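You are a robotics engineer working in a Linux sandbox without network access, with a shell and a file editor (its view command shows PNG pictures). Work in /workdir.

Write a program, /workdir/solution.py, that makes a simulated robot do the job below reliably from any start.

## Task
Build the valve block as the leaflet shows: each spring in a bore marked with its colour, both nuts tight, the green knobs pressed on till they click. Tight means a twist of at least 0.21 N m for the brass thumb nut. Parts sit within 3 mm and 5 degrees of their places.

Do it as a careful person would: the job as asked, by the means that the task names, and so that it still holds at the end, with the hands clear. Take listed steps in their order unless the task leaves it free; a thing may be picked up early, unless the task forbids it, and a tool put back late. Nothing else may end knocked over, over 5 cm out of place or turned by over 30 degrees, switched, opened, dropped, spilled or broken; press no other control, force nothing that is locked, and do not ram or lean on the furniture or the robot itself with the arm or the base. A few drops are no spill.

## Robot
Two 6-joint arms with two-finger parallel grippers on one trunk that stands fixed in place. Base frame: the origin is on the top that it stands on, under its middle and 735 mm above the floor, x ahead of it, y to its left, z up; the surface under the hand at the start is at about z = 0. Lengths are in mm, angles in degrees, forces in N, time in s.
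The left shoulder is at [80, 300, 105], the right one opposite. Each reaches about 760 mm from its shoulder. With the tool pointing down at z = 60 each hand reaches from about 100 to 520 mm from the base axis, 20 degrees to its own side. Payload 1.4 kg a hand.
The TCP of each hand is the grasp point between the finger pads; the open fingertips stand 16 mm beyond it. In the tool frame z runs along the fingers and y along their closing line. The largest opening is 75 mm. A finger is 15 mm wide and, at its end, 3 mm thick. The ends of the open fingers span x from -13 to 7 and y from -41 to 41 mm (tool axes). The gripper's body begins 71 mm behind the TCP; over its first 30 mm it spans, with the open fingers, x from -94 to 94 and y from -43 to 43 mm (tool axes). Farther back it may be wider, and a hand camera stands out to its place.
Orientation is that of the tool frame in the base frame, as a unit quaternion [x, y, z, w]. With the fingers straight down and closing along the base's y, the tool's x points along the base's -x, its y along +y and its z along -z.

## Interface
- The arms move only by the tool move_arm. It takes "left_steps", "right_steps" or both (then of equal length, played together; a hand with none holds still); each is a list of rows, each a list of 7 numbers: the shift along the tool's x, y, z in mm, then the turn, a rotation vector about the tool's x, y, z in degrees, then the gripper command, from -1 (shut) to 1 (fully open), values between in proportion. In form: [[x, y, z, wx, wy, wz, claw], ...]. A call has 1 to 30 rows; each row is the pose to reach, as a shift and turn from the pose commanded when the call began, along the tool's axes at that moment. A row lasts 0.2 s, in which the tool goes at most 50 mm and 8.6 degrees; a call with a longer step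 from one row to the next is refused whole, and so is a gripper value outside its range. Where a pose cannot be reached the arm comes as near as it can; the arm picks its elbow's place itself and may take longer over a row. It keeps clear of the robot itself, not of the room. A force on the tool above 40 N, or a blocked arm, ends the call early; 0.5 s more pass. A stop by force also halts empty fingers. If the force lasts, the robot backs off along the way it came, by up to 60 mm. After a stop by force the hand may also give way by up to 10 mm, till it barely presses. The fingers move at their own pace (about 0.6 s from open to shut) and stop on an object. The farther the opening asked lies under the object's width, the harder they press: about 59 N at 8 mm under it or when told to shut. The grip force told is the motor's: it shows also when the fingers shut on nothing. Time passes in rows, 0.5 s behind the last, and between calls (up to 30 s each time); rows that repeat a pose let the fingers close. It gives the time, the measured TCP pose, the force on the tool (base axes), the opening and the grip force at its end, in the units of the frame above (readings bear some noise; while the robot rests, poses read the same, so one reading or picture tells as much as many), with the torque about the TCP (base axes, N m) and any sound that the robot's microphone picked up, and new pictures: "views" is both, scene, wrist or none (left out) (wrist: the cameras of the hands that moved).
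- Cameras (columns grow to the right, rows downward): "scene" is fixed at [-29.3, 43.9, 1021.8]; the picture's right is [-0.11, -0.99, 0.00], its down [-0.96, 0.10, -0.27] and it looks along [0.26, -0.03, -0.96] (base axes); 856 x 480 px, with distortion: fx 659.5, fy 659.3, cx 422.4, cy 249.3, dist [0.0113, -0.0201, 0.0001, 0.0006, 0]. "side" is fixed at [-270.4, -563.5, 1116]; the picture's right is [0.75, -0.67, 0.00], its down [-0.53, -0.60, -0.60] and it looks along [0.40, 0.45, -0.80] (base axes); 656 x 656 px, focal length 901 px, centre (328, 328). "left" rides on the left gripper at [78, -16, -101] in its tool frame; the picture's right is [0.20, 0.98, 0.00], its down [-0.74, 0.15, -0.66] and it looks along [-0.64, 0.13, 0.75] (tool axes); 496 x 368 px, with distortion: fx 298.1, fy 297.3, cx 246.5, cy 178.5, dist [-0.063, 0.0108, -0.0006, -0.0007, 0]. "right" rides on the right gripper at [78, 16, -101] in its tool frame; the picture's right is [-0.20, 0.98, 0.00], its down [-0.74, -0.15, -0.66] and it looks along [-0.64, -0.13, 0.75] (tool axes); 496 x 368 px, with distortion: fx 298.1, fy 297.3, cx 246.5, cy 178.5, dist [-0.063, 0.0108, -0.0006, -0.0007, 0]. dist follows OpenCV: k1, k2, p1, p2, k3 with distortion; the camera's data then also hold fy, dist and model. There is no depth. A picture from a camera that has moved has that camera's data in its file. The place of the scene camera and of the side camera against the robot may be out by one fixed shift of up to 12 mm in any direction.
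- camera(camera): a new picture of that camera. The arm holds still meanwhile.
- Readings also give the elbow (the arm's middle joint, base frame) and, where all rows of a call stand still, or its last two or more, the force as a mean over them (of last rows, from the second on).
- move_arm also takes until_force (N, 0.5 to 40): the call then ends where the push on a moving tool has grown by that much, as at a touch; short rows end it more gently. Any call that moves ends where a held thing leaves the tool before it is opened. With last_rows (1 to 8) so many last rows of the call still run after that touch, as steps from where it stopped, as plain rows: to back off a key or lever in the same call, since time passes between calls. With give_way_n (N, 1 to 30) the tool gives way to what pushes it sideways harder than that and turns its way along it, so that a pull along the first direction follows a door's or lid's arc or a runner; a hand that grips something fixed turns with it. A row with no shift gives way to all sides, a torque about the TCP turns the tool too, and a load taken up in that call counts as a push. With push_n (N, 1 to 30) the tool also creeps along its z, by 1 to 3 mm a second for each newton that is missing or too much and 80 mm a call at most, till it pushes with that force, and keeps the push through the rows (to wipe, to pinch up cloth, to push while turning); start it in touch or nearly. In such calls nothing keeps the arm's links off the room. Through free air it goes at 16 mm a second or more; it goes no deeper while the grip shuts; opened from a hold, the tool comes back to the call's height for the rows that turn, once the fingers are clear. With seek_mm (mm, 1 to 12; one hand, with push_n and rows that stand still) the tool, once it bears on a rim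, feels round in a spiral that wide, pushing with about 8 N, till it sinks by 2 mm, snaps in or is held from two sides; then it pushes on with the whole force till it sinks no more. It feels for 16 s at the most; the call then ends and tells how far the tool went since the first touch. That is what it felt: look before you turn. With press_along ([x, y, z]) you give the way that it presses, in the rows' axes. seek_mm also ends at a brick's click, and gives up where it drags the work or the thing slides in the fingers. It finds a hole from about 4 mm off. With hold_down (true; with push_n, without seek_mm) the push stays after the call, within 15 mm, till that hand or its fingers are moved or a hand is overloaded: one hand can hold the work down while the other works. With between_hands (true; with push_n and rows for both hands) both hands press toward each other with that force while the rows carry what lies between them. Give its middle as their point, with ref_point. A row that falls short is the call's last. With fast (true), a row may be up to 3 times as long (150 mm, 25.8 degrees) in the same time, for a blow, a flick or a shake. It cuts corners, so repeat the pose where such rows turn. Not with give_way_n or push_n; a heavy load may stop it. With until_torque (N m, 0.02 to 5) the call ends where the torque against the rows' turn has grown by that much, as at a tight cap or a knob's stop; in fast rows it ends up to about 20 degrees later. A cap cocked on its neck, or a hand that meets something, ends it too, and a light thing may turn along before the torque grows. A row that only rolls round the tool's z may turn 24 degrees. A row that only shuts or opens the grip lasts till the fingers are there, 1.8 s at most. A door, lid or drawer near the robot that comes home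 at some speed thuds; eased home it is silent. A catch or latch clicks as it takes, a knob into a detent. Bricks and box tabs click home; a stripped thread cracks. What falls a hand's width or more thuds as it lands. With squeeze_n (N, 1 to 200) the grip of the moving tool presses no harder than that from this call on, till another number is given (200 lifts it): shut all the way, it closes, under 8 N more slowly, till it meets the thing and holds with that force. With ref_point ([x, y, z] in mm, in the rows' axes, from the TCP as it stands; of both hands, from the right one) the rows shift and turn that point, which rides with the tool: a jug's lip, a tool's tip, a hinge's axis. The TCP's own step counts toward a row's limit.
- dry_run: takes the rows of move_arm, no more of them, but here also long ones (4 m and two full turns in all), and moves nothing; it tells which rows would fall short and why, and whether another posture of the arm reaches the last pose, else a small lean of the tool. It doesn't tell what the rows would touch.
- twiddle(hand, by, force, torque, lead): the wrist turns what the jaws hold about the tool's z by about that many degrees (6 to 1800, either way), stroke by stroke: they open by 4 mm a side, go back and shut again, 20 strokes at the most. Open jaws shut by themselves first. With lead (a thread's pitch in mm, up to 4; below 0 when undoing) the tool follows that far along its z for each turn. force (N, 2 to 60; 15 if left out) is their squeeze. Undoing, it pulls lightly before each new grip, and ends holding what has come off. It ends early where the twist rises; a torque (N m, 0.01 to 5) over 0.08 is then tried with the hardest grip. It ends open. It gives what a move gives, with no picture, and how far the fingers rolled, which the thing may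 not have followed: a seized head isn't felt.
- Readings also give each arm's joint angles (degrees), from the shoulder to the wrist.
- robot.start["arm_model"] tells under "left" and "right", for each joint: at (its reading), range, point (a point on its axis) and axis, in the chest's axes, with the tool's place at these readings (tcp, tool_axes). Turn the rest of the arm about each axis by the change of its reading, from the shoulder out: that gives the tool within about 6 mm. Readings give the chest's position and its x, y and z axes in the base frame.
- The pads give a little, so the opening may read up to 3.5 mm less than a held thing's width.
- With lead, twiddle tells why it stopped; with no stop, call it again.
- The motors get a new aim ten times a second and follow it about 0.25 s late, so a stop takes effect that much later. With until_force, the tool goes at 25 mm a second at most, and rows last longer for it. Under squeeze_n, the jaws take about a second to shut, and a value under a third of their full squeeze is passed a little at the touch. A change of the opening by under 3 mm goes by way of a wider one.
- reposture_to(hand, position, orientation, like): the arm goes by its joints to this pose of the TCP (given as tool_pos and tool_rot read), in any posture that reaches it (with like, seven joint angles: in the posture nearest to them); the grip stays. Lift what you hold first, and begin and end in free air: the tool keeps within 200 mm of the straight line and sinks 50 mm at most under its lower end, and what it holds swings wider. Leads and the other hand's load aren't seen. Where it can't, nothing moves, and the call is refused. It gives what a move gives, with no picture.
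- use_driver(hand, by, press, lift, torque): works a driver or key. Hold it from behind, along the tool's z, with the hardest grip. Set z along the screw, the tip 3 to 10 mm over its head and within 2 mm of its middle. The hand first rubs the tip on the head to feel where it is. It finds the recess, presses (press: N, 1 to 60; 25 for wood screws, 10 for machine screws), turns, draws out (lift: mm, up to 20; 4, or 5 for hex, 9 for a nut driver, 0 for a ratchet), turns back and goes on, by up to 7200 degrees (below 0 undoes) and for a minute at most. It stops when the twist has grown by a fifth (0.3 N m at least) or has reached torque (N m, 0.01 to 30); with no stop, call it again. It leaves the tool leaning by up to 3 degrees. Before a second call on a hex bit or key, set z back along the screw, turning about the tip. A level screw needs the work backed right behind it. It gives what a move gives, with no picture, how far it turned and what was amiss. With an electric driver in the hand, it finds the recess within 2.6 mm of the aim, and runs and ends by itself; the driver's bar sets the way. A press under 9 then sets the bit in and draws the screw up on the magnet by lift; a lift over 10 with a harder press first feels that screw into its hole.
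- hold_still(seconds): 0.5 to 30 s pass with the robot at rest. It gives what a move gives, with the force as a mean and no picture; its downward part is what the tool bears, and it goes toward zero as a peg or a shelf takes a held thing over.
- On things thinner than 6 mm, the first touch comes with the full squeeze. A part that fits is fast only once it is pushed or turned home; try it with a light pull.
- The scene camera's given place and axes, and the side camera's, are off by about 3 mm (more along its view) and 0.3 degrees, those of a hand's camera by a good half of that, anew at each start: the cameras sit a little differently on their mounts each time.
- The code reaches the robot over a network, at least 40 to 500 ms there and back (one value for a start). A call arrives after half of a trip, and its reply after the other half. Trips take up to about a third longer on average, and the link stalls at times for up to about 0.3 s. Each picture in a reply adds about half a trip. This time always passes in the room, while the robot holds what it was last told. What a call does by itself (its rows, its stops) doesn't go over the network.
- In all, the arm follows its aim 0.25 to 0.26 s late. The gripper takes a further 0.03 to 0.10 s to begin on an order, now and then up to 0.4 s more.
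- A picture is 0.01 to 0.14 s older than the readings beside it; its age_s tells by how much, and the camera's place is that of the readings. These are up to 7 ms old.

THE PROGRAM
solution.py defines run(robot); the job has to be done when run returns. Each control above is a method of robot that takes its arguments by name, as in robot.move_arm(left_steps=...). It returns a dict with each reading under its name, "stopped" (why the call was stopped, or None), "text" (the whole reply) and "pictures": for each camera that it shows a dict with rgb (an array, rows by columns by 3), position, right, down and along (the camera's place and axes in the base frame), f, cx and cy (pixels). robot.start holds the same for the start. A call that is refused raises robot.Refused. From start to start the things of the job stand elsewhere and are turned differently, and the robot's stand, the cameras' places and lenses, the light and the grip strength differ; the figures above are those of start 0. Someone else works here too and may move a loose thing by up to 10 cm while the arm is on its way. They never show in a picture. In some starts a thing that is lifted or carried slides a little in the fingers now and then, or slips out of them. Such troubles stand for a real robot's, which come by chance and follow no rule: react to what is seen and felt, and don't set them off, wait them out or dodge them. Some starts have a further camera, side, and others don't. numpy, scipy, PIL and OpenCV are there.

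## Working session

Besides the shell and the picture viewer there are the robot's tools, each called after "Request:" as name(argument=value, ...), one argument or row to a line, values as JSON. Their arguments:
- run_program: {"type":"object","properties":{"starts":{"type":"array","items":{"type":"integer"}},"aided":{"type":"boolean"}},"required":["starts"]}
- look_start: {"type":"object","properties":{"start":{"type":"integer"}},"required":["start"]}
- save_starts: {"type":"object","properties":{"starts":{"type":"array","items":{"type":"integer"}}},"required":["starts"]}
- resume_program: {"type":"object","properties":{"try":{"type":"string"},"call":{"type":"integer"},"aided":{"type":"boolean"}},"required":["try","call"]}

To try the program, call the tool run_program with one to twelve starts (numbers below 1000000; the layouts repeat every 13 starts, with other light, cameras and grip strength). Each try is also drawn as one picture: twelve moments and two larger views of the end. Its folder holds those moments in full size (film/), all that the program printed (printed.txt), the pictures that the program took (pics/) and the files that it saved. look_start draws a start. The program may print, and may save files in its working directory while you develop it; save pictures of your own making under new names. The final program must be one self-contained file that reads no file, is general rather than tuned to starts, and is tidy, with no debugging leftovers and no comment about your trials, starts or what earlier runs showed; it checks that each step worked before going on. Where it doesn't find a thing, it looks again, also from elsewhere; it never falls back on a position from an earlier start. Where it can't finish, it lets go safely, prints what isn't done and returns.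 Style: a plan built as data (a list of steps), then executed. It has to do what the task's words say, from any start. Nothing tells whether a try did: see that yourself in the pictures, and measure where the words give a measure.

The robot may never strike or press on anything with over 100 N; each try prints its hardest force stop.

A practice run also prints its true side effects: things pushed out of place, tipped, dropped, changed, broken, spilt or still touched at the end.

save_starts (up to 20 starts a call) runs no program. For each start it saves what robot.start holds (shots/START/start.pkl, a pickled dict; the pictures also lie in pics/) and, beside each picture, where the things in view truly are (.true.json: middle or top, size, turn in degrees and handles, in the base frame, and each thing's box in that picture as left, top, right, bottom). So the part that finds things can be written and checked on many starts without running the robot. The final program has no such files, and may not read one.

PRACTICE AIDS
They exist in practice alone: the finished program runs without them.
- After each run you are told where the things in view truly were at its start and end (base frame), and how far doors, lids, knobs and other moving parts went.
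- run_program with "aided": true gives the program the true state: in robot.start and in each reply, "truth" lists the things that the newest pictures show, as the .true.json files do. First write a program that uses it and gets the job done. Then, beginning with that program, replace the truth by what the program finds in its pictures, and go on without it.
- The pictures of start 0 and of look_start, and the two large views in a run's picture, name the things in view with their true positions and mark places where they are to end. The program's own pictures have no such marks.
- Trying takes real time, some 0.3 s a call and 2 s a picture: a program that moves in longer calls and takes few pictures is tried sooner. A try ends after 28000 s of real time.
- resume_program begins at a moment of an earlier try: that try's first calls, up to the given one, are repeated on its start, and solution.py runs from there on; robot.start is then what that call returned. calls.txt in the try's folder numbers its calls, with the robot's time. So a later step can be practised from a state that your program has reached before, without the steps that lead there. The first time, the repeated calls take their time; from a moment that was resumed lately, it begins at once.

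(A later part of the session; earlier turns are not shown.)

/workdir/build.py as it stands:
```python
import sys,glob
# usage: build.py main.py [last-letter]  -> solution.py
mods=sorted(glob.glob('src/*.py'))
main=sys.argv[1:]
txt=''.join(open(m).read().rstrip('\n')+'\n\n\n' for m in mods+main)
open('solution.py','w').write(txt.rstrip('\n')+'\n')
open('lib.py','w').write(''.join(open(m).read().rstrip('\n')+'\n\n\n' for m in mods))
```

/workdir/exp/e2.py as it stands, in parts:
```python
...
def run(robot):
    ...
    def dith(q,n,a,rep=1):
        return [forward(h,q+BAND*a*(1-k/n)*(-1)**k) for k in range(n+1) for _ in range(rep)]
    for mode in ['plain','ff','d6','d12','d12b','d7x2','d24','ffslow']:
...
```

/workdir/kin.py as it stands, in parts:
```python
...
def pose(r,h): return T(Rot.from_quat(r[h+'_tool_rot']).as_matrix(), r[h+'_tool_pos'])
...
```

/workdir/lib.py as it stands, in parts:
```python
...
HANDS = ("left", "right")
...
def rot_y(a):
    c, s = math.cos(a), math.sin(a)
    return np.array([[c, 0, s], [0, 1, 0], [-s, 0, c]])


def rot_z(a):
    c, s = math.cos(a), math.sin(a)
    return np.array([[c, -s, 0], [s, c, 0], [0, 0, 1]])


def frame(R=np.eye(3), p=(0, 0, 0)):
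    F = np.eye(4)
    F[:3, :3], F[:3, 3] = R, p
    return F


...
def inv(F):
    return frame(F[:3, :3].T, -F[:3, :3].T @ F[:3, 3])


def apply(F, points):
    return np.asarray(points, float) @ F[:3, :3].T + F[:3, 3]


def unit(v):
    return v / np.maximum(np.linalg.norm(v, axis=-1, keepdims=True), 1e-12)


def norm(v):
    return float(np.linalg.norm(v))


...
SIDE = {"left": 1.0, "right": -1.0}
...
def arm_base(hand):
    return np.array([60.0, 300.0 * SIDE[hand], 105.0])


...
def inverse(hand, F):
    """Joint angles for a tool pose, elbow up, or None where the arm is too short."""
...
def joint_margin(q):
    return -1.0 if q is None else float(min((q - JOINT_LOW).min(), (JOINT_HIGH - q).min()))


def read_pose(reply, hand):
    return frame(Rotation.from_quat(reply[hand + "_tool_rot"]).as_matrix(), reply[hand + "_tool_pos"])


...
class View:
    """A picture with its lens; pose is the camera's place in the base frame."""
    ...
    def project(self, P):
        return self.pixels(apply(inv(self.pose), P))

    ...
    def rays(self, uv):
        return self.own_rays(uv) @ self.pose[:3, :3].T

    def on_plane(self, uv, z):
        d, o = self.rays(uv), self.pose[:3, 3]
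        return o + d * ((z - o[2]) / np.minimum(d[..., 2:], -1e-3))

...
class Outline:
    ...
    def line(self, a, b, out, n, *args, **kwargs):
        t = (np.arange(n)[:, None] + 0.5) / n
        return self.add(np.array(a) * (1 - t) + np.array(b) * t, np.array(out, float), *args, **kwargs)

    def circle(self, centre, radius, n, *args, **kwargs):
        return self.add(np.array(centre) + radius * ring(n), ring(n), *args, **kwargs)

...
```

Request:
run_program(
  starts=[2],
)

```text
start 2: the program crashed; ended at 38 s after 31 calls; force stops 0; side effects: none; picture: runs/004_start2/film.png
truly, at the start (base frame, mm): valve liner middle [194.0, 35.0, 22.0], turned 84.0 degrees; valve spring middle [248.0, -204.0, 29.0], turned -91.0 degrees; valve spool middle [301.0, -165.0, 37.0], turned -91.0 degrees; valve liner middle [209.0, 164.0, 22.0], turned 97.0 degrees; valve spring middle [249.0, -164.0, 29.0], turned -91.0 degrees; valve spool middle [300.0, -205.0, 37.0], turned -91.0 degrees; valve liner middle [322.0, 37.0, 22.0], turned -25.0 degrees; valve spring middle [248.0, -244.0, 29.0], turned -91.0 degrees; valve spool middle [300.0, -245.0, 37.0], turned -91.0 degrees; valve liner middle [420.0, 58.0, 22.0], turned 78.0 degrees; valve spring middle [247.0, -284.0, 29.0], turned -91.0 degrees; valve spool middle [299.0, -285.0, 37.0], turned -91.0 degrees; fibre gasket middle [315.0, 262.0, 15.0], turned -85.0 degrees; valve cover middle [418.0, -101.0, 6.0], turned -77.0 degrees; spool knob middle [329.0, -44.0, 8.0], turned -169.0 degrees; spool knob middle [496.0, -324.0, 8.0], turned 12.0 degrees
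truly, at the end (base frame, mm): valve liner middle [194.0, 35.0, 22.0], turned 84.0 degrees; valve spring middle [248.0, -204.0, 29.0], turned -91.0 degrees; valve spool middle [301.0, -165.0, 37.0], turned -91.0 degrees; valve liner middle [209.0, 164.0, 22.0], turned 97.0 degrees; valve spring middle [249.0, -164.0, 29.0], turned -91.0 degrees; valve spool middle [300.0, -205.0, 37.0], turned -91.0 degrees; valve liner middle [322.0, 37.0, 22.0], turned -25.0 degrees; valve spring middle [248.0, -244.0, 29.0], turned -91.0 degrees; valve spool middle [300.0, -245.0, 37.0], turned -91.0 degrees; valve liner middle [420.0, 58.0, 22.0], turned 78.0 degrees; valve spring middle [247.0, -284.0, 29.0], turned -91.0 degrees; valve spool middle [299.0, -285.0, 37.0], turned -91.0 degrees; fibre gasket middle [315.0, 262.0, 15.0], turned -85.0 degrees; valve cover middle [418.0, -101.0, 6.0], turned -77.0 degrees; spool knob middle [329.0, -44.0, 8.0], turned -169.0 degrees; spool knob middle [496.0, -324.0, 8.0], turned 12.0 degrees
time: 3.1
left_tool_pos: [300.2, 130.5, 129.0]
left_tool_rot: [0.248, 0.965, -0.024, 0.076]
left_ft_force: [-0.3, -0.7, 0.6]
left_torque: [0.01, 0.0, -0.03]
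left_width: 0.1
left_grasp_force: 44.1
left_joint angles: [34.5, 5.9, 0.0, 96.6, 68.4, 90.4, 5.7]
left_elbow: [97.9, 271.7, 369.0]
right_tool_pos: [396.6, -295.7, 124.2]
right_tool_rot: [0.001, 1.0, 0.003, -0.009]
right_ft_force: [-0.1, -0.6, 0.4]
right_torque: [-0.05, 0.01, 0.01]
right_width: 74.8
right_grasp_force: 0.1
right_joint angles: [0.5, 25.5, 0.0, 73.6, 81.9, 89.7, 0.6]
right_elbow: [190.3, -298.0, 342.2]
chest position: [0.1, -0.0, 105.0]
chest axes: [[1.0, 0.0, 0.0], [0.0, 1.0, 0.0], [0.0, 0.0, 1.0]]
plain mean [-0.34 -0.12 -1.05] sd [2.13 1.02 1.76] q [ 0.05  0.28 -0.06  0.14 -0.22 -0.1 ] [0.23 0.42 0.48 0.32 0.2  0.3 ] 1.2214285714285713
ff mean [-0.42  0.06 -0.36] sd [0.61 0.57 0.82] q [-0.03 -0.02  0.1  -0.01 -0.01  0.02] [0.11 0.14 0.19 0.14 0.17 0.1 ] 1.2071428571428573
Traceback (most recent call last):
  File "solution.py", line 395, in run
    r=play(P,tag=mode); E.append(gap(G,read_pose(r,h))[:3]); Q.append(np.degrees(st['q']-q))
  File "solution.py", line 370, in play
    r=robot.move_arm(**{h+'_steps':rows},views='none',**kw)
Refused: row 2 steps farther than a row can; nothing moved
```

```bash
cd /workdir; grep -v '^right\|^chest\|elbow\|^left_width\|grasp_f\|^left joints' runs/004_start2/printed.txt
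```

```text
time: 3.1
left_tool_pos: [300.2, 130.5, 129.0]
left_tool_rot: [0.248, 0.965, -0.024, 0.076]
left_ft_force: [-0.3, -0.7, 0.6]
left_torque: [0.01, 0.0, -0.03]
left_joint angles: [34.5, 5.9, 0.0, 96.6, 68.4, 90.4, 5.7]
plain mean [-0.34 -0.12 -1.05] sd [2.13 1.02 1.76] q [ 0.05  0.28 -0.06  0.14 -0.22 -0.1 ] [0.23 0.42 0.48 0.32 0.2  0.3 ] 1.2214285714285713
ff mean [-0.42  0.06 -0.36] sd [0.61 0.57 0.82] q [-0.03 -0.02  0.1  -0.01 -0.01  0.02] [0.11 0.14 0.19 0.14 0.17 0.1 ] 1.2071428571428573
Traceback (most recent call last):
  File "solution.py", line 395, in run
    r=play(P,tag=mode); E.append(gap(G,read_pose(r,h))[:3]); Q.append(np.degrees(st['q']-q))
  File "solution.py", line 370, in play
    r=robot.move_arm(**{h+'_steps':rows},views='none',**kw)
Refused: row 2 steps farther than a row can; nothing moved
```

```bash
cd /workdir; sed -i 's/q+BAND\*a\*(1-k/q+BAND*np.array([1,1,-1,1,-1,1])*a*(1-k/; s/print(r\[.text.\]); st/st/' exp/e2.py; python3 build.py exp/e2.py
```

```text
(no output)
```

Request:
run_program(
  starts=[2],
)

```text
start 2: the program ran to its end; ended at 394 s after 163 calls; force stops 0; side effects: none; picture: runs/005_start2/film.png
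truly, at the start (base frame, mm): valve liner middle [194.0, 35.0, 22.0], turned 84.0 degrees; valve spring middle [248.0, -204.0, 29.0], turned -91.0 degrees; valve spool middle [301.0, -165.0, 37.0], turned -91.0 degrees; valve liner middle [209.0, 164.0, 22.0], turned 97.0 degrees; valve spring middle [249.0, -164.0, 29.0], turned -91.0 degrees; valve spool middle [300.0, -205.0, 37.0], turned -91.0 degrees; valve liner middle [322.0, 37.0, 22.0], turned -25.0 degrees; valve spring middle [248.0, -244.0, 29.0], turned -91.0 degrees; valve spool middle [300.0, -245.0, 37.0], turned -91.0 degrees; valve liner middle [420.0, 58.0, 22.0], turned 78.0 degrees; valve spring middle [247.0, -284.0, 29.0], turned -91.0 degrees; valve spool middle [299.0, -285.0, 37.0], turned -91.0 degrees; fibre gasket middle [315.0, 262.0, 15.0], turned -85.0 degrees; valve cover middle [418.0, -101.0, 6.0], turned -77.0 degrees; spool knob middle [329.0, -44.0, 8.0], turned -169.0 degrees; spool knob middle [496.0, -324.0, 8.0], turned 12.0 degrees
truly, at the end (base frame, mm): valve liner middle [194.0, 35.0, 22.0], turned 84.0 degrees; valve spring middle [248.0, -204.0, 29.0], turned -91.0 degrees; valve spool middle [301.0, -165.0, 37.0], turned -91.0 degrees; valve liner middle [209.0, 164.0, 22.0], turned 97.0 degrees; valve spring middle [249.0, -164.0, 29.0], turned -91.0 degrees; valve spool middle [300.0, -205.0, 37.0], turned -91.0 degrees; valve liner middle [322.0, 37.0, 22.0], turned -25.0 degrees; valve spring middle [248.0, -244.0, 29.0], turned -91.0 degrees; valve spool middle [300.0, -245.0, 37.0], turned -91.0 degrees; valve liner middle [420.0, 58.0, 22.0], turned 78.0 degrees; valve spring middle [247.0, -284.0, 29.0], turned -91.0 degrees; valve spool middle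 [299.0, -285.0, 37.0], turned -91.0 degrees; fibre gasket middle [315.0, 262.0, 15.0], turned -85.0 degrees; valve cover middle [418.0, -101.0, 6.0], turned -77.0 degrees; spool knob middle [329.0, -44.0, 8.0], turned -169.0 degrees; spool knob middle [496.0, -324.0, 8.0], turned 12.0 degrees
lbow: [161.0, 247.5, 349.1]
right_tool_pos: [396.7, -295.9, 124.2]
right_tool_rot: [0.001, 1.0, 0.003, -0.009]
right_ft_force: [-0.4, 0.6, -0.7]
right_torque: [-0.02, -0.01, 0.04]
right_width: 74.8
right_grasp_force: 0.0
right_joint angles: [0.5, 25.5, 0.0, 73.6, 81.9, 89.7, 0.5]
right_elbow: [190.3, -298.0, 342.2]
left joints allow a turn about the tool's z of: [120.0, -120.0]
chest position: [0.1, -0.0, 105.0]
chest axes: [[1.0, 0.0, 0.0], [0.0, 1.0, 0.0], [0.0, 0.0, 1.0]]
stopped in row 9 (left hand): the force on the tool changed by as much as was asked; the commanded pose now lies on the row's line, as far along as the tool got
{'until_force': 4} time: 379.1
left_tool_pos: [371.4, 140.1, 10.8]
left_tool_rot: [0.196, 0.976, -0.022, 0.092]
left_ft_force: [0.5, -0.6, 1.1]
left_torque: [0.0, 0.02, -0.01]
left_width: 0.1
left_grasp_force: 45.1
left_joint angles: [26.9, 21.0, 0.0, 105.2, 42.9, 90.4, 4.1]
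left_elbow: [161.0, 247.5, 349.1]
right_tool_pos: [396.7, -295.9, 124.2]
right_tool_rot: [0.001, 1.0, 0.003, -0.009]
right_ft_force: [-0.4, 0.6, -0.7]
right_torque: [-0.02, -0.01, 0.04]
right_width: 74.8
right_grasp_force: 0.0
right_joint angles: [0.5, 25.5, 0.0, 73.6, 81.9, 89.7, 0.5]
right_elbow: [190.3, -298.0, 342.2]
left joints allow a turn about the tool's z of: [120.0, -120.0]
chest position: [0.1, -0.0, 105.0]
chest axes: [[1.0, 0.0, 0.0], [0.0, 1.0, 0.0], [0.0, 0.0, 1.0]]
stopped in row 9 (left hand): the force on the tool changed by as much as was asked; the commanded pose now lies on the row's line, as far along as the tool got
after [-1.7   0.1  -0.8   0.01  0.01 -0.  ]
{'push_n': 10} time: 388.2
left_tool_pos: [375.0, 137.5, 11.0]
left_tool_rot: [0.197, 0.976, -0.02, 0.093]
left_ft_force: [-1.0, 0.2, 7.8]
left_mean force: [-0.76, 0.05, 4.11]
left_torque: [-0.01, -0.03, -0.01]
left_width: 0.1
left_grasp_force: 44.4
left_joint angles: [27.1, 21.9, 0.0, 104.0, 43.3, 90.7, 4.2]
left_elbow: [165.1, 244.7, 348.3]
right_tool_pos: [396.7, -295.9, 124.2]
right_tool_rot: [0.001, 1.0, 0.003, -0.009]
right_ft_force: [-0.8, -0.7, -0.3]
right_mean force: [0.05, -0.01, 0.34]
right_torque: [0.03, 0.01, -0.01]
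right_width: 74.8
right_grasp_force: 0.0
right_joint angles: [0.5, 25.5, 0.0, 73.6, 81.9, 89.7, 0.5]
right_elbow: [190.3, -298.0, 342.2]
left joints allow a turn about the tool's z of: [120.0, -120.0]
chest position: [0.1, -0.0, 105.0]
chest axes: [[1.0, 0.0, 0.0001], [0.0, 1.0, 0.0], [-0.0001, 0.0, 1.0]]
after [  0.     0.6  -15.2    0.01   0.01  -0.  ]
```

```bash
cd /workdir; grep -v '^right\|^chest\|elbow\|^left_width\|grasp_f\|^left joints' runs/005_start2/printed.txt | head -5; 
```

```text
plain mean [-0.59 -0.3  -1.13] sd [2.26 1.09 1.84] q [-0.06  0.34 -0.11  0.22 -0.06  0.08] [0.26 0.42 0.48 0.29 0.2  0.31] 1.2214285714285713
ff mean [-0.33  0.13 -0.69] sd [0.88 0.52 0.62] q [-0.02  0.05  0.1  -0.02  0.   -0.01] [0.14 0.22 0.22 0.17 0.14 0.18] 1.2071428571428573
d6 mean [ 0.3   0.35 -1.23] sd [0.43 0.59 0.75] q [ 0.12  0.17  0.09 -0.09 -0.06 -0.03] [0.07 0.14 0.17 0.1  0.04 0.13] 2.214285714285714
d12 mean [ 0.25  0.1  -1.05] sd [0.49 0.34 0.45] q [ 0.04  0.16  0.07 -0.08  0.01  0.01] [0.07 0.07 0.14 0.1  0.06 0.11] 3.4071428571428575
d12b mean [-0.37  0.28 -0.99] sd [0.58 0.53 0.84] q [ 0.02  0.11  0.11  0.01 -0.04 -0.02] [0.09 0.09 0.18 0.1  0.07 0.08] 3.414285714285714
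```

```bash
cd /workdir; sed -n 6,48p runs/005_start2/printed.txt | cut -c1-150
```

```text
d7x2 mean [-0.12  0.35 -0.65] sd [0.48 0.36 0.38] q [ 0.01  0.08  0.06  0.02  0.04 -0.04] [0.08 0.08 0.14 0.12 0.09 0.11] 4.021428571428572
d24 mean [-0.08  0.28 -0.85] sd [0.41 0.25 0.33] q [ 0.03  0.09  0.09 -0.03 -0.   -0.08] [0.03 0.09 0.09 0.05 0.07 0.09] 5.821428571428569
ffslow mean [-0.05  0.42 -0.58] sd [0.46 0.78 0.61] q [ 0.    0.08  0.05  0.03  0.09 -0.04] [0.1  0.21 0.19 0.18 0.14 0.19] 1.8142857142857167
40 [370.7 139.6  45.1] [0.0, -0.9, 1.5] [0.05, 0.06, 0.04] [ 0.26  0.94 -0.07  0.03 -0.61 -0.32]
35 [370.9 139.8  40.6] [0.3, -1.3, 0.7] [0.02, 0.01, 0.0] [ 0.2   0.86  0.15 -0.22 -0.58 -0.27]
30 [370.6 139.9  35. ] [0.0, -0.7, 1.1] [0.0, 0.02, 0.04] [ 0.22  0.91 -0.07 -0.05 -0.58 -0.18]
25 [370.7 139.6  29.8] [1.9, 0.0, 0.4] [0.02, 0.03, 0.02] [ 0.25  0.86 -0.05 -0.03 -0.58 -0.21]
20 [371.5 139.8  25.5] [-0.2, 0.1, 0.8] [0.06, 0.0, 0.02] [ 0.18  0.9   0.09 -0.08 -0.61 -0.25]
15 [371.4 139.9  20. ] [0.4, -0.2, 1.7] [0.01, 0.03, 0.01] [ 0.16  0.81  0.09 -0.1  -0.58 -0.23]
10 [371.6 139.7  16.5] [0.4, -0.6, 3.4] [0.0, -0.04, 0.01] [ 0.17  0.87  0.35 -0.43 -0.58 -0.24]
5 [371.5 139.5  16.5] [1.6, 0.1, 5.9] [0.04, -0.02, -0.01] [ 0.21  1.24  0.98 -1.43 -0.58 -0.17]
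0 [371.4 139.5  16.5] [0.6, -0.7, 8.9] [0.01, -0.04, 0.01] [ 0.22  1.64  1.55 -2.4  -0.58 -0.18]
-5 [371.3 139.5  16.5] [1.4, -0.6, 12.2] [0.04, -0.03, 0.07] [ 0.19  2.19  1.93 -3.19 -0.5  -0.15]
-10 [371.3 139.6  16.5] [0.5, -1.0, 14.2] [0.01, -0.04, 0.02] [ 0.17  2.63  2.47 -4.16 -0.5  -0.24]
-15 [371.2 139.6  16.5] [-0.3, 0.2, 17.8] [0.0, -0.09, 0.0] [ 0.15  3.32  2.65 -4.78 -0.45 -0.22]
-20 [371.1 139.6  16.5] [-0.3, 0.2, 19.1] [-0.01, -0.05, 0.03] [ 0.13  3.92  2.95 -5.55 -0.37 -0.2 ]
-25 [370.8 139.3  16.7] [0.0, 1.9, 23.5] [-0.03, -0.08, 0.01] [ 0.21  4.63  3.15 -6.24 -0.43 -0.28]
-30 [370.8 139.6  16.6] [-2.1, 1.6, 23.9] [-0.04, -0.09, -0.01] [ 0.12  5.51  3.06 -6.63 -0.3  -0.19]
-10 [370.9 139.5  16.4] [-2.7, 1.1, 13.3] [-0.05, -0.1, 0.01] [ 0.12  3.62  1.07 -2.76 -0.3  -0.19]
10 [371.2 139.6  16.5] [-3.2, 0.6, 1.1] [0.01, -0.07, 0.06] [ 0.11  1.77 -0.89  0.81 -0.35 -0.18]
30 [368.1 141.2  28.3] [-0.9, 1.4, -1.1] [-0.02, -0.03, 0.0] [ 0.13  0.4  -1.01  0.62 -0.36 -0.09]
40 [372.1 139.9  44.8] [-0.2, -0.6, 1.7] [0.03, 0.05, -0.01] [-0.3   0.38  0.61 -0.43  0.38  0.17]
35 [371.3 139.9  41.1] [1.3, -0.7, 0.1] [-0.05, -0.01, 0.02] [-0.24  0.62  0.59 -0.66  0.37  0.12]
30 [371.5 139.9  35.7] [0.4, 0.3, 0.9] [-0.01, 0.03, -0.04] [-0.21  0.56  0.59 -0.62  0.25  0.09]
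25 [371.2 140.   30.3] [-0.9, 0.0, 0.6] [-0.01, 0.01, 0.0] [-0.2   0.62  0.42 -0.51  0.25  0.08]
20 [371.1 139.6  25.3] [0.6, 0.0, 0.6] [0.02, 0.01, -0.01] [-0.19  0.64  0.39 -0.47  0.36  0.06]
15 [370.8 139.7  20.4] [-0.9, -0.1, 0.8] [-0.01, 0.04, -0.01] [-0.14  0.61  0.46 -0.65  0.27  0.02]
10 [371.1 139.6  15.5] [0.8, 0.6, 0.5] [-0.04, 0.03, 0.0] [-0.15  0.57  0.54 -0.69  0.27  0.03]
5 [371.8 139.4  10.9] [0.4, -1.0, 3.8] [-0.01, 0.02, -0.01] [-0.16  0.58  0.64 -0.68  0.25  0.04]
0 [371.8 139.5  10.9] [-0.2, 0.3, 6.1] [-0.01, 0.01, 0.01] [-0.17  1.03  1.23 -1.73  0.25  0.06]
-5 [371.8 139.5  11. ] [-0.5, 0.5, 10.2] [-0.05, -0.02, 0.03] [-0.17  1.5   1.84 -2.8   0.25  0.06]
-10 [371.7 139.4  11. ] [-1.0, 0.9, 13.6] [-0.02, -0.05, 0.0] [-0.19  2.11  2.22 -3.66  0.33  0.07]
-15 [371.7 139.4  11. ] [-1.8, 1.5, 15.6] [-0.08, -0.03, 0.01] [-0.21  2.82  2.46 -4.36  0.38  0.08]
-20 [371.6 139.4  10.9] [-3.7, 1.6, 18.8] [-0.05, -0.09, -0.02] [-0.17  3.64  2.54 -4.91  0.27 -0.04]
-25 [371.6 139.5  10.9] [-3.3, 2.3, 22.5] [-0.05, -0.04, 0.05] [-0.17  4.27  2.9  -5.79  0.24 -0.03]
-30 [371.5 139.5  10.9] [-5.3, 2.2, 25.4] [-0.04, -0.05, 0.05] [-0.18  5.05  3.05 -6.48  0.3  -0.02]
-10 [371.6 139.5  10.7] [-4.8, 2.9, 11.5] [-0.06, -0.1, 0.03] [-0.18  2.91  1.   -2.29  0.31  0.09]
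10 [368.6 141.5  11.8] [-3.1, 1.0, -0.1] [0.0, -0.01, 0.04] [-0.26  0.8  -0.69  0.2   0.32  0.03]
30 [367.  142.2  23.7] [-0.6, 0.2, -0.1] [-0.04, -0.02, 0.02] [-0.26 -0.67 -0.61  0.16  0.36  0.1 ]
time: 379.1
left_tool_pos: [371.4, 140.1, 10.8]
left_tool_rot: [0.196, 0.976, -0.022, 0.092]
left_ft_force: [0.5, -0.6, 1.1]
```

```bash
cd /workdir
cat > t7.py <<'E'
from lib import *
import pickle
ims=[]
for s,h in ((1,'right'),(9,'right'),(12,'left'),(10,'left'),(11,'left'),(4,'left')):
    S=pickle.load(open(f'shots/{s}/start.pkl','rb')); v=View(S['pictures']['scene']); F=read_pose(S,h)
    c=v.project(apply(F,[-20,0,-110])); z=norm(v.pose[:3,3]-F[:3,3]); k=640/(380*v.f[0]/z)
    M=np.array([[k,0,320-k*c[0]],[0,k,320-k*c[1]]]); im=cv2.warpAffine(v.rgb,M,(640,640),flags=cv2.INTER_CUBIC)
    im=(255*(np.clip(im,0,255)/255)**.6).astype(np.uint8)
    def P(p): return tuple(int(a) for a in M@np.r_[v.project(apply(F,p)),1])
    for y in (-40,40):
        for zz in range(20,-261,-40): cv2.line(im,P([-140,y,zz]),P([100,y,zz]),(255,255,0) if y<0 else (0,255,255),1) if (y<0)==(h=='right' or s in(10,11)) else 0
        for x in range(-140,101,40): cv2.line(im,P([x,y,20]),P([x,y,-260]),(255,255,0) if y<0 else (0,255,255),1) if (y<0)==(h=='right' or s in(10,11)) else 0
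    cv2.circle(im,P([0,0,0]),4,(255,0,0),-1); cv2.circle(im,P([78,16*-SIDE[h],-101]),4,(0,255,0),-1)
    ims.append(im)
cv2.imwrite('v/a.png',np.vstack([np.hstack(ims[:3]),np.hstack(ims[3:])])[...,::-1])
E
python3 t7.py
```

```text
(no output)
```

View /workdir/v/a.png

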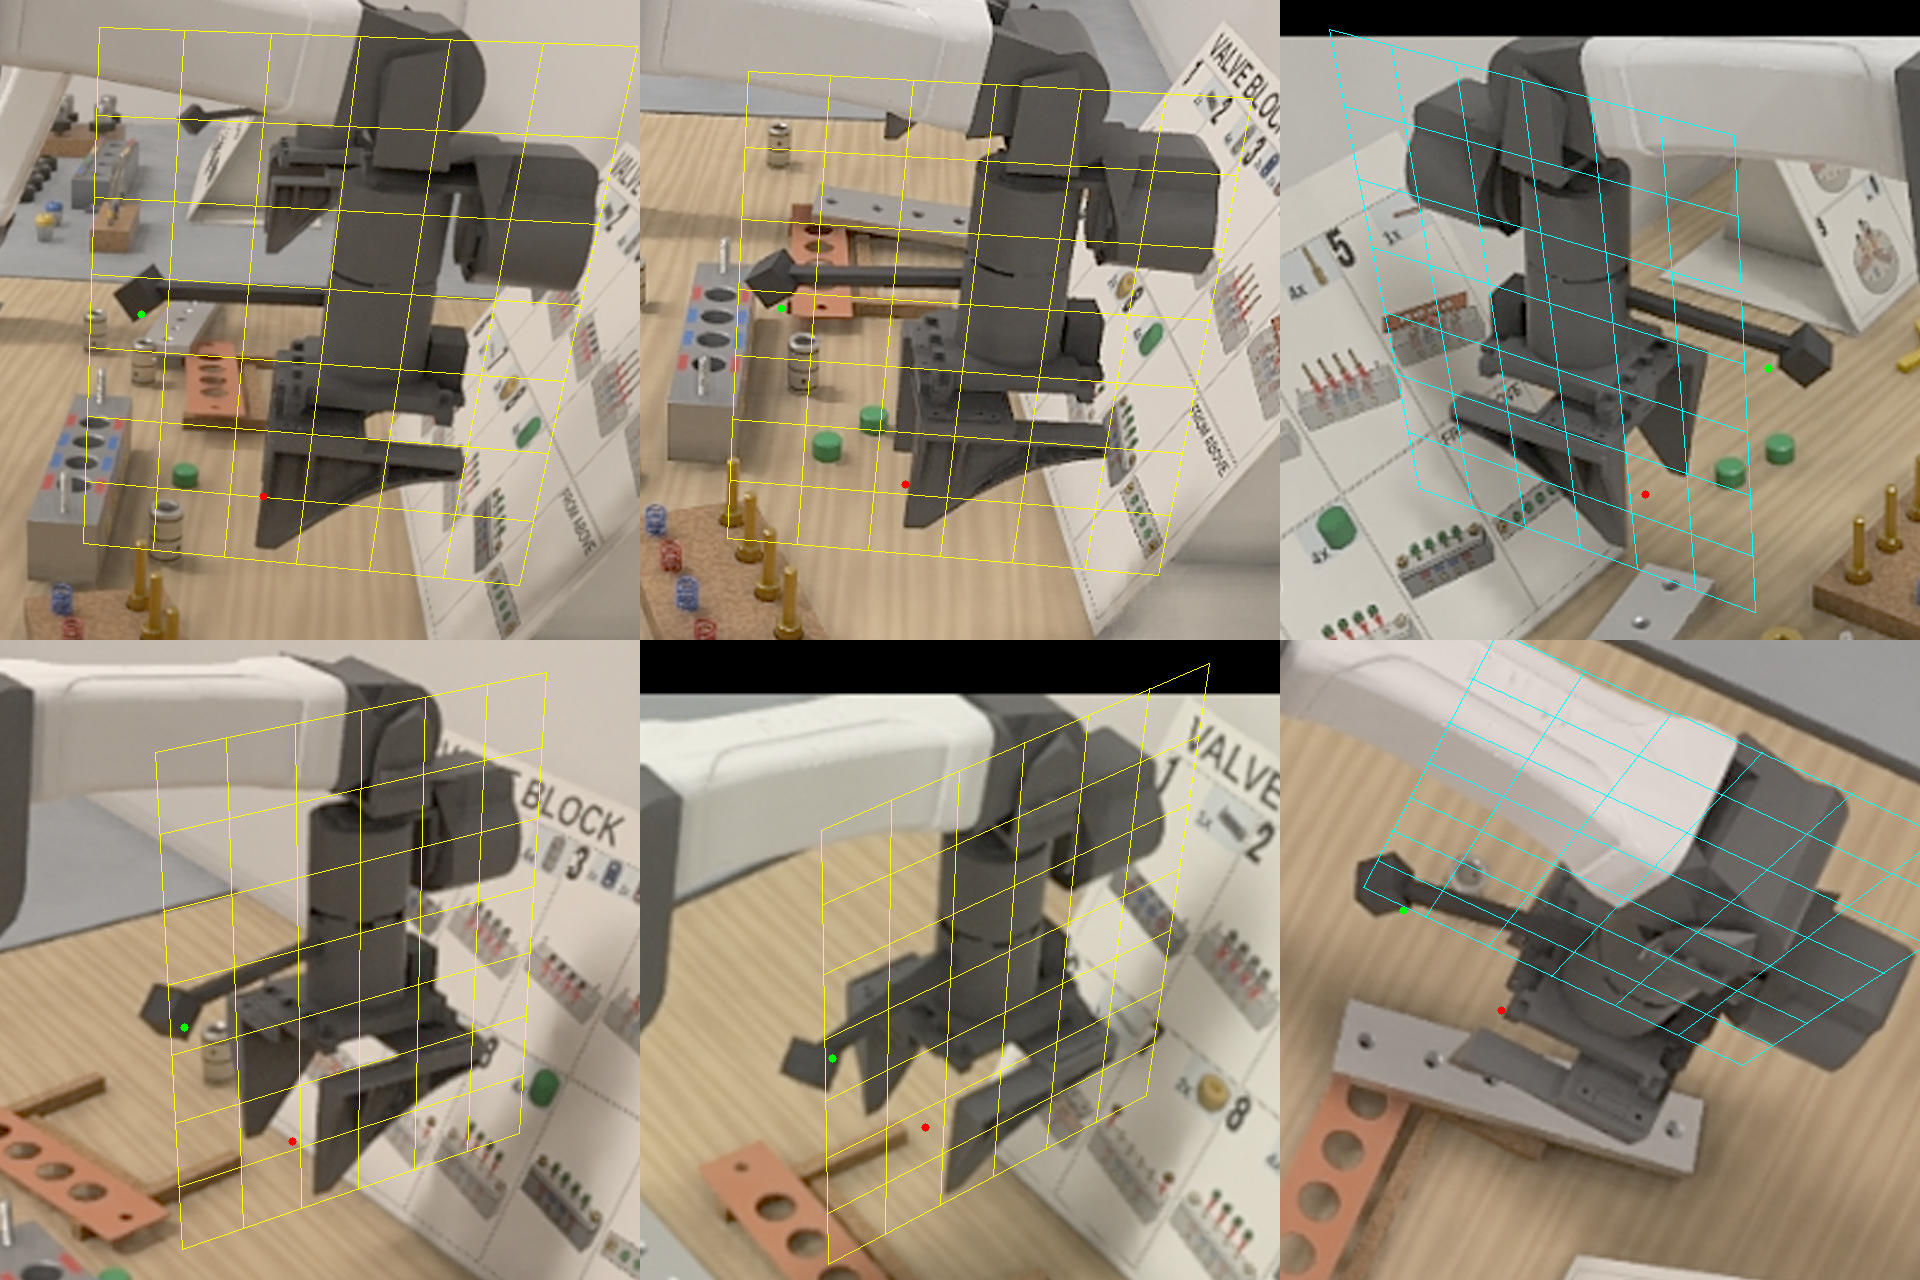

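Request:
save_starts(
  starts=[13,14,15,21,26,34,1000,5001],
)

```text
shots/13: start.pkl, pics/000_scene.true.json, pics/000_right.true.json, pics/000_left.true.json, pics/000_side.true.json
shots/14: start.pkl, pics/000_scene.true.json, pics/000_right.true.json, pics/000_left.true.json, pics/000_side.true.json
shots/15: start.pkl, pics/000_scene.true.json, pics/000_right.true.json, pics/000_left.true.json, pics/000_side.true.json
shots/21: start.pkl, pics/000_scene.true.json, pics/000_right.true.json, pics/000_left.true.json, pics/000_side.true.json
shots/26: start.pkl, pics/000_scene.true.json, pics/000_right.true.json, pics/000_left.true.json, pics/000_side.true.json
shots/34: start.pkl, pics/000_scene.true.json, pics/000_right.true.json, pics/000_left.true.json, pics/000_side.true.json
shots/1000: start.pkl, pics/000_scene.true.json, pics/000_right.true.json, pics/000_left.true.json, pics/000_side.true.json
shots/5001: start.pkl, pics/000_scene.true.json, pics/000_right.true.json, pics/000_left.true.json, pics/000_side.true.json
```

```bash
cd /workdir
python3 -c "
import json,pickle
for i in [0,13,26,1,14,8,21,34,1000,12,5001,9]:
    t=json.load(open(f'shots/{i}/pics/000_scene.true.json')); S=pickle.load(open(f'shots/{i}/start.pkl','rb'))
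    print(i, S['pictures']['scene']['position'],[(x['centre'],x['yaw'],x['tilt']) for x in t['things'] if x['name'] in('valve cover','fibre gasket')],t['things'][0]['centre'],S['pictures']['left']['cx'],S['pictures']['left']['dist'][0])
from PIL import Image
import numpy as np
L=pickle.load(open('runs/002_start2/log.pkl','rb'))
W=Image.new('RGB',(1488,1560))
for k,n in enumerate((17,19)):
    a=L[n][2]['pictures']['right']['rgb'][108:]; a=(255*(a/255)**.55).astype(np.uint8)
    W.paste(Image.fromarray(a).resize((1488,780),Image.BICUBIC),(0,780*k))
W.save('v/a.png')
"
```

```text
0 [ -29.3   43.9 1021.8] [([297.0, 285.0, 15.0], -92.0, 0), ([238.0, 251.0, 21.0], 178.0, 2)] [322.0, 127.0, 22.0] 246.5 -0.063
13 [-60.1 236.7 991.3] [([297.0, 285.0, 15.0], -92.0, 0), ([238.0, 251.0, 21.0], 178.0, 2)] [322.0, 127.0, 22.0] 246.5 -0.063
26 [  -5.3   93.2 1028.2] [([297.0, 285.0, 15.0], -92.0, 0), ([238.0, 251.0, 21.0], 178.0, 2)] [322.0, 127.0, 22.0] 246.5 -0.063
1 [ 379.3 -931.5  446.8] [([349.0, 151.0, 21.0], -86.0, 4), ([311.0, 325.0, 15.0], -96.0, 4)] [281.0, 170.0, 22.0] 246.5 -0.063
14 [-260.3  507.   818.5] [([349.0, 151.0, 21.0], -86.0, 4), ([311.0, 325.0, 15.0], -96.0, 4)] [281.0, 170.0, 22.0] 246.5 -0.063
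8 [-357.9 -956.1  819.7] [([334.0, 188.0, 15.0], -93.0, 0), ([450.0, 25.0, 15.0], -94.0, 22)] [223.0, 276.0, 22.0] 246.5 -0.063
21 [-244.3  684.6 1115. ] [([334.0, 188.0, 15.0], -93.0, 0), ([450.0, 25.0, 15.0], -94.0, 22)] [223.0, 276.0, 22.0] 246.5 -0.063
34 [-489.9  864.5 1390. ] [([334.0, 188.0, 15.0], -93.0, 0), ([450.0, 25.0, 15.0], -94.0, 22)] [223.0, 276.0, 22.0] 246.5 -0.063
1000 [-256.2  938.9  746.4] [([341.0, 595.0, 15.0], -91.0, 0), ([413.0, 340.0, 6.0], 98.0, 0)] [83.0, 566.0, 22.0] 246.5 -0.063
12 [-136.9  994.3  747.8] [([341.0, 595.0, 15.0], -91.0, 0), ([413.0, 340.0, 6.0], 98.0, 0)] [83.0, 566.0, 22.0] 246.5 -0.063
5001 [-211.2  494.3  773.9] [([337.0, 210.0, 15.0], -88.0, 0), ([445.0, 286.0, 20.0], -6.0, 11)] [329.0, -1.0, 22.0] 246.5 -0.063
9 [  338.4 -1083.4   637.5] [([337.0, 210.0, 15.0], -88.0, 0), ([445.0, 286.0, 20.0], -6.0, 11)] [329.0, -1.0, 22.0] 246.5 -0.063
```

View /workdir/v/a.png

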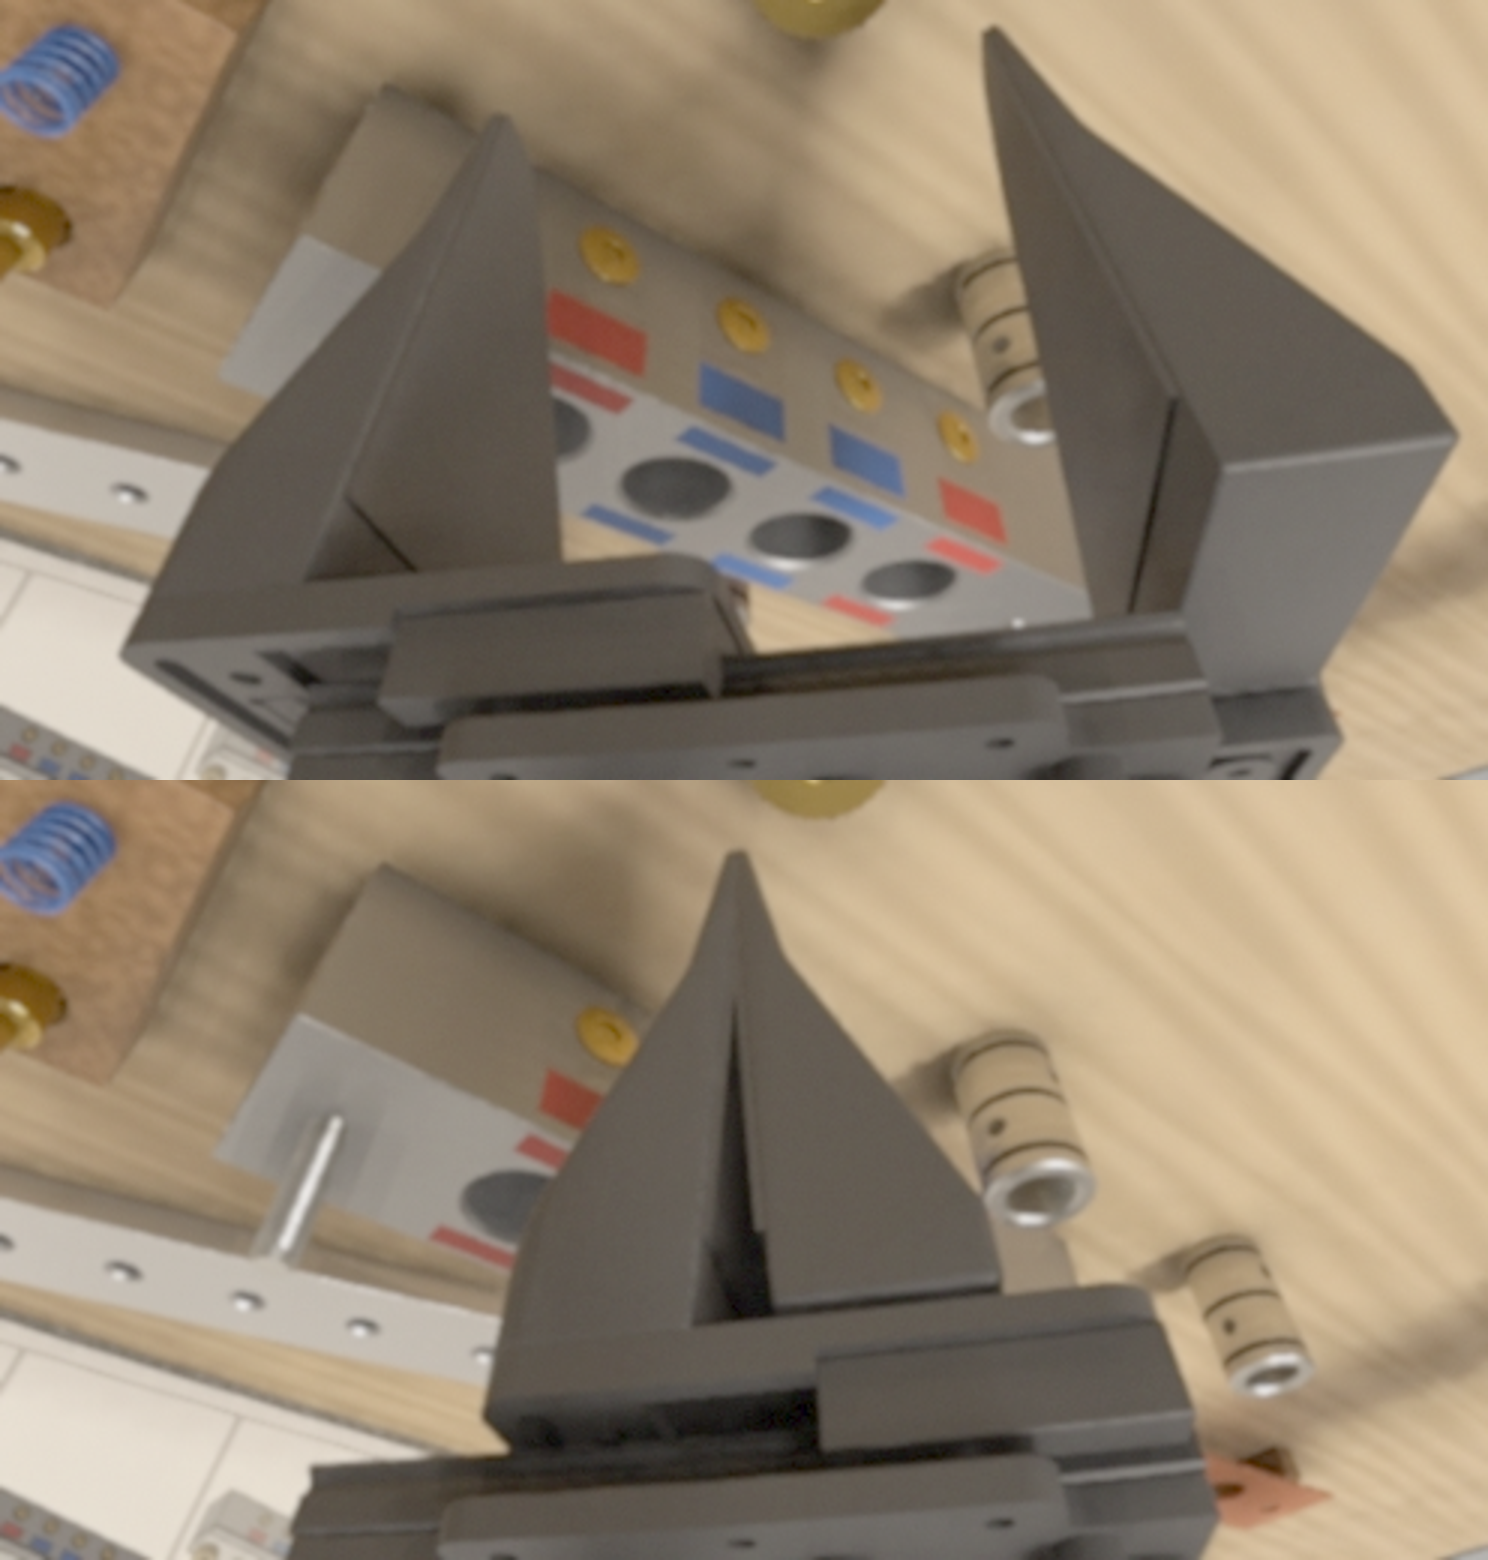

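```bash
cd /workdir; cat > t8.py <<'E'
from lib import *
import pickle
np.set_printoptions(precision=1,suppress=True,linewidth=160)
L=pickle.load(open('runs/002_start2/log.pkl','rb')); r=L[17][2]
v=View(r['pictures']['right']); v.pose=inv(read_pose(r,'right'))@v.pose
px=lambda u:(np.array(u)+.5)/3-.5+[0,108]
def tri(rays):
    A=sum(np.eye(3)-np.outer(d,d) for o,d in rays); b=sum((np.eye(3)-np.outer(d,d))@o for o,d in rays); p=np.linalg.solve(A,b)
    return p,max(norm(np.cross(p-o,d)) for o,d in rays)
o=v.pose[:3,3]
for s,a,b in [(1,(992,27),(741,70)),(1,(1085,125),(788,180)),(1,(1412,365),(990,430)),(1,(1458,437),(1000,500)),(1,(1225,466),(775,530)),(1,(1175,400),(757,450)),(-1,(502,113),(731,70)),(-1,(437,215),(690,185)),(-1,(210,470),(533,440)),(-1,(122,655),(484,638)),(-1,(715,560),(1145,508))]:
    print(s,*tri([(o-[0,s*37.4,0],v.rays(px(a))),(o,v.rays(px(b)))]))
for s,u in [(-1,(515,125)),(-1,(540,190)),(-1,(550,300)),(-1,(563,555)),(1,(983,40)),(1,(990,110)),(1,(1040,370)),(1,(1092,615))]:
    d=v.rays(px(u)); print(s,o+d*(s*37.4-o[1])/d[1])
V={s:View(pickle.load(open(f'shots/{s}/start.pkl','rb'))['pictures']['scene']) for s in range(13)}
# mast axis: planes through camera and the pole's image
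segs={0:[(454,410),(476,478)],2:[(580,345),(790,125)],4:[(285,200),(40,50)],5:[(490,365),(705,140)],7:[(490,355),(590,420)],11:[(335,375),(110,240)],10:[(250,410),(30,160)],6:[(520,300),(715,130)]}
N=[];B=[]
for s,(a,b) in segs.items():
    n=unit(np.cross(V[s].rays(a),V[s].rays(b))); N.append(n); B.append(n@V[s].pose[:3,3])
N=np.array(N);B=np.array(B)
for z in (100,200,300,400):
    x=np.linalg.lstsq(N[:,:2],B-N[:,2]*z,rcond=None); print('mast',z,x[0],np.sqrt(x[1]/8))
# leaflet corners
for s,us in {2:[(420,193),(365,43)],5:[(288,240),(405,141),(198,98),(345,17)],11:[(597,268),(701,121)],12:[(168,330),(35,153)],3:[(172,131),(324,36),(386,153)],4:[(598,228),(495,424),(748,249)]}.items():
    print(s,[V[s].on_plane(u,0) for u in us])
S=pickle.load(open('shots/0/start.pkl','rb')); sd=View(S['pictures']['side'])
print('side',sd.on_plane((295,183),0),sd.on_plane((475,316),0), V[0].on_plane((222,155),0),V[0].on_plane((469,121),0))
for z in (220,240,260,280): print(z,sd.on_plane((574,147),z),V[5].on_plane((198,98),z),V[5].on_plane((345,17),z))
E
python3 t8.py
```

```text
1 [ 7.5  1.4 14.6] 0.056424559575711554
1 [  6.9   7.3 -11.8] 0.47264144616387754
1 [  7.   24.5 -52.7] 0.35082038417660705
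1 [  7.7  23.9 -60.5] 0.152283306414439
1 [  8.9   4.7 -61.3] 0.4287700615422523
1 [  8.7   3.2 -53.5] 0.12357686634518245
-1 [ 6.5 -0.4 16.5] 0.1372855978578052
-1 [ 3.9 -6.6 -5.2] 0.7827757620495747
-1 [  8.2 -19.8 -48.5] 0.32315859815462494
-1 [  6.3 -21.6 -67.6] 0.28503007324018553
-1 [  4.8  35.9 -61.6] 0.1748829721827709
-1 [  2.6 -37.4  18.2]
-1 [-10.1 -37.4  16.5]
-1 [-22.1 -37.4   1.7]
-1 [-43.7 -37.4 -32.7]
1 [ 5.5 37.4 14.5]
1 [-4.8 37.4 11. ]
1 [-27.9  37.4 -20.9]
1 [-41.9  37.4 -50.2]
mast 100 [-0.4 -7.8] [6.8]
mast 200 [-37.2  -8.1] [5.6]
mast 300 [-73.9  -8.4] [4.6]
mast 400 [-110.7   -8.7] [3.9]
2 [array([ 517. , -233.2,    0. ]), array([1170.4, -647.2,    0. ])]
5 [array([ 496.3, -136.7,    0. ]), array([ 503.4, -551.4,    0. ]), array([1075.4, -417.5,    0. ]), array([ 1083.5, -1043.7,     0. ])]
11 [array([494.3, -39.1,   0. ]), array([963. , 100.5,   0. ])]
12 [array([509.1, 624.1,   0. ]), array([1085.1,  419.4,    0. ])]
3 [array([1055.5,  -45.9,    0. ]), array([1060.9, -658. ,    0. ]), array([ 529.1, -299.7,    0. ])]
4 [array([522.7, 224.3,   0. ]), array([ 501.8, -195.2,    0. ]), array([797. , 314.3,   0. ])]
side [456.  335.6   0. ] [473.6 -76.3   0. ] [450.3 329.1   0. ] [467.7 -89.5   0. ]
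220 [665.4 -56.7 220. ] [ 721.8 -180.8  220. ] [ 727.6 -633.3  220. ]
240 [644.5 -68.  240. ] [ 689.6 -159.3  240. ] [ 695.3 -595.9  240. ]
260 [623.6 -79.4 260. ] [ 657.5 -137.7  260. ] [ 662.9 -558.6  260. ]
280 [602.7 -90.7 280. ] [ 625.3 -116.2  280. ] [ 630.6 -521.3  280. ]
```

```bash
cd /workdir
cat > t9.py <<'E'
from lib import *
import pickle
np.set_printoptions(precision=1,suppress=True,linewidth=160)
S=pickle.load(open('shots/0/start.pkl','rb'))
for h in HANDS:
    M=inv(read_pose(S,h))@View(S['pictures'][h]).pose
    print(h,M[:3,3],M[:3,:3].round(3).tolist())
    for s in (1,-1):
      for roll in (70,90,110):
        for H in (320,350,380):
          for lean in (0,15):
            C=frame(rot_z(np.radians(s*roll))@rot_y(-np.radians(lean))@np.array([[0,1,0],[1,0,0],[0,0,-1.]]),arm_base(h)*[1,1,0]+[260,0,H])
            q=inverse(h,C@inv(M))
            if joint_margin(q)>0 and h=='left': print(s*roll,H,lean,np.degrees(q),(C@inv(M))[:3,3]-arm_base(h)*[1,1,0])
E
python3 t9.py
```

```text
left [  76.6  -15.2 -101.1] [[0.204, -0.737, -0.644], [0.979, 0.154, 0.134], [0.0, -0.658, 0.753]]
110 320 0 [ 30.1  -0.6  15.9  83.5 -40.3  64.9] [263.3  -7.  192.5]
-110 320 0 [-30.9  -4.6  19.7  84.3  40.2 -87.4] [262.    7.4 192.5]
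right [  77.7   16.  -101.2] [[-0.202, -0.737, -0.645], [0.979, -0.153, -0.132], [-0.001, -0.659, 0.752]]
```

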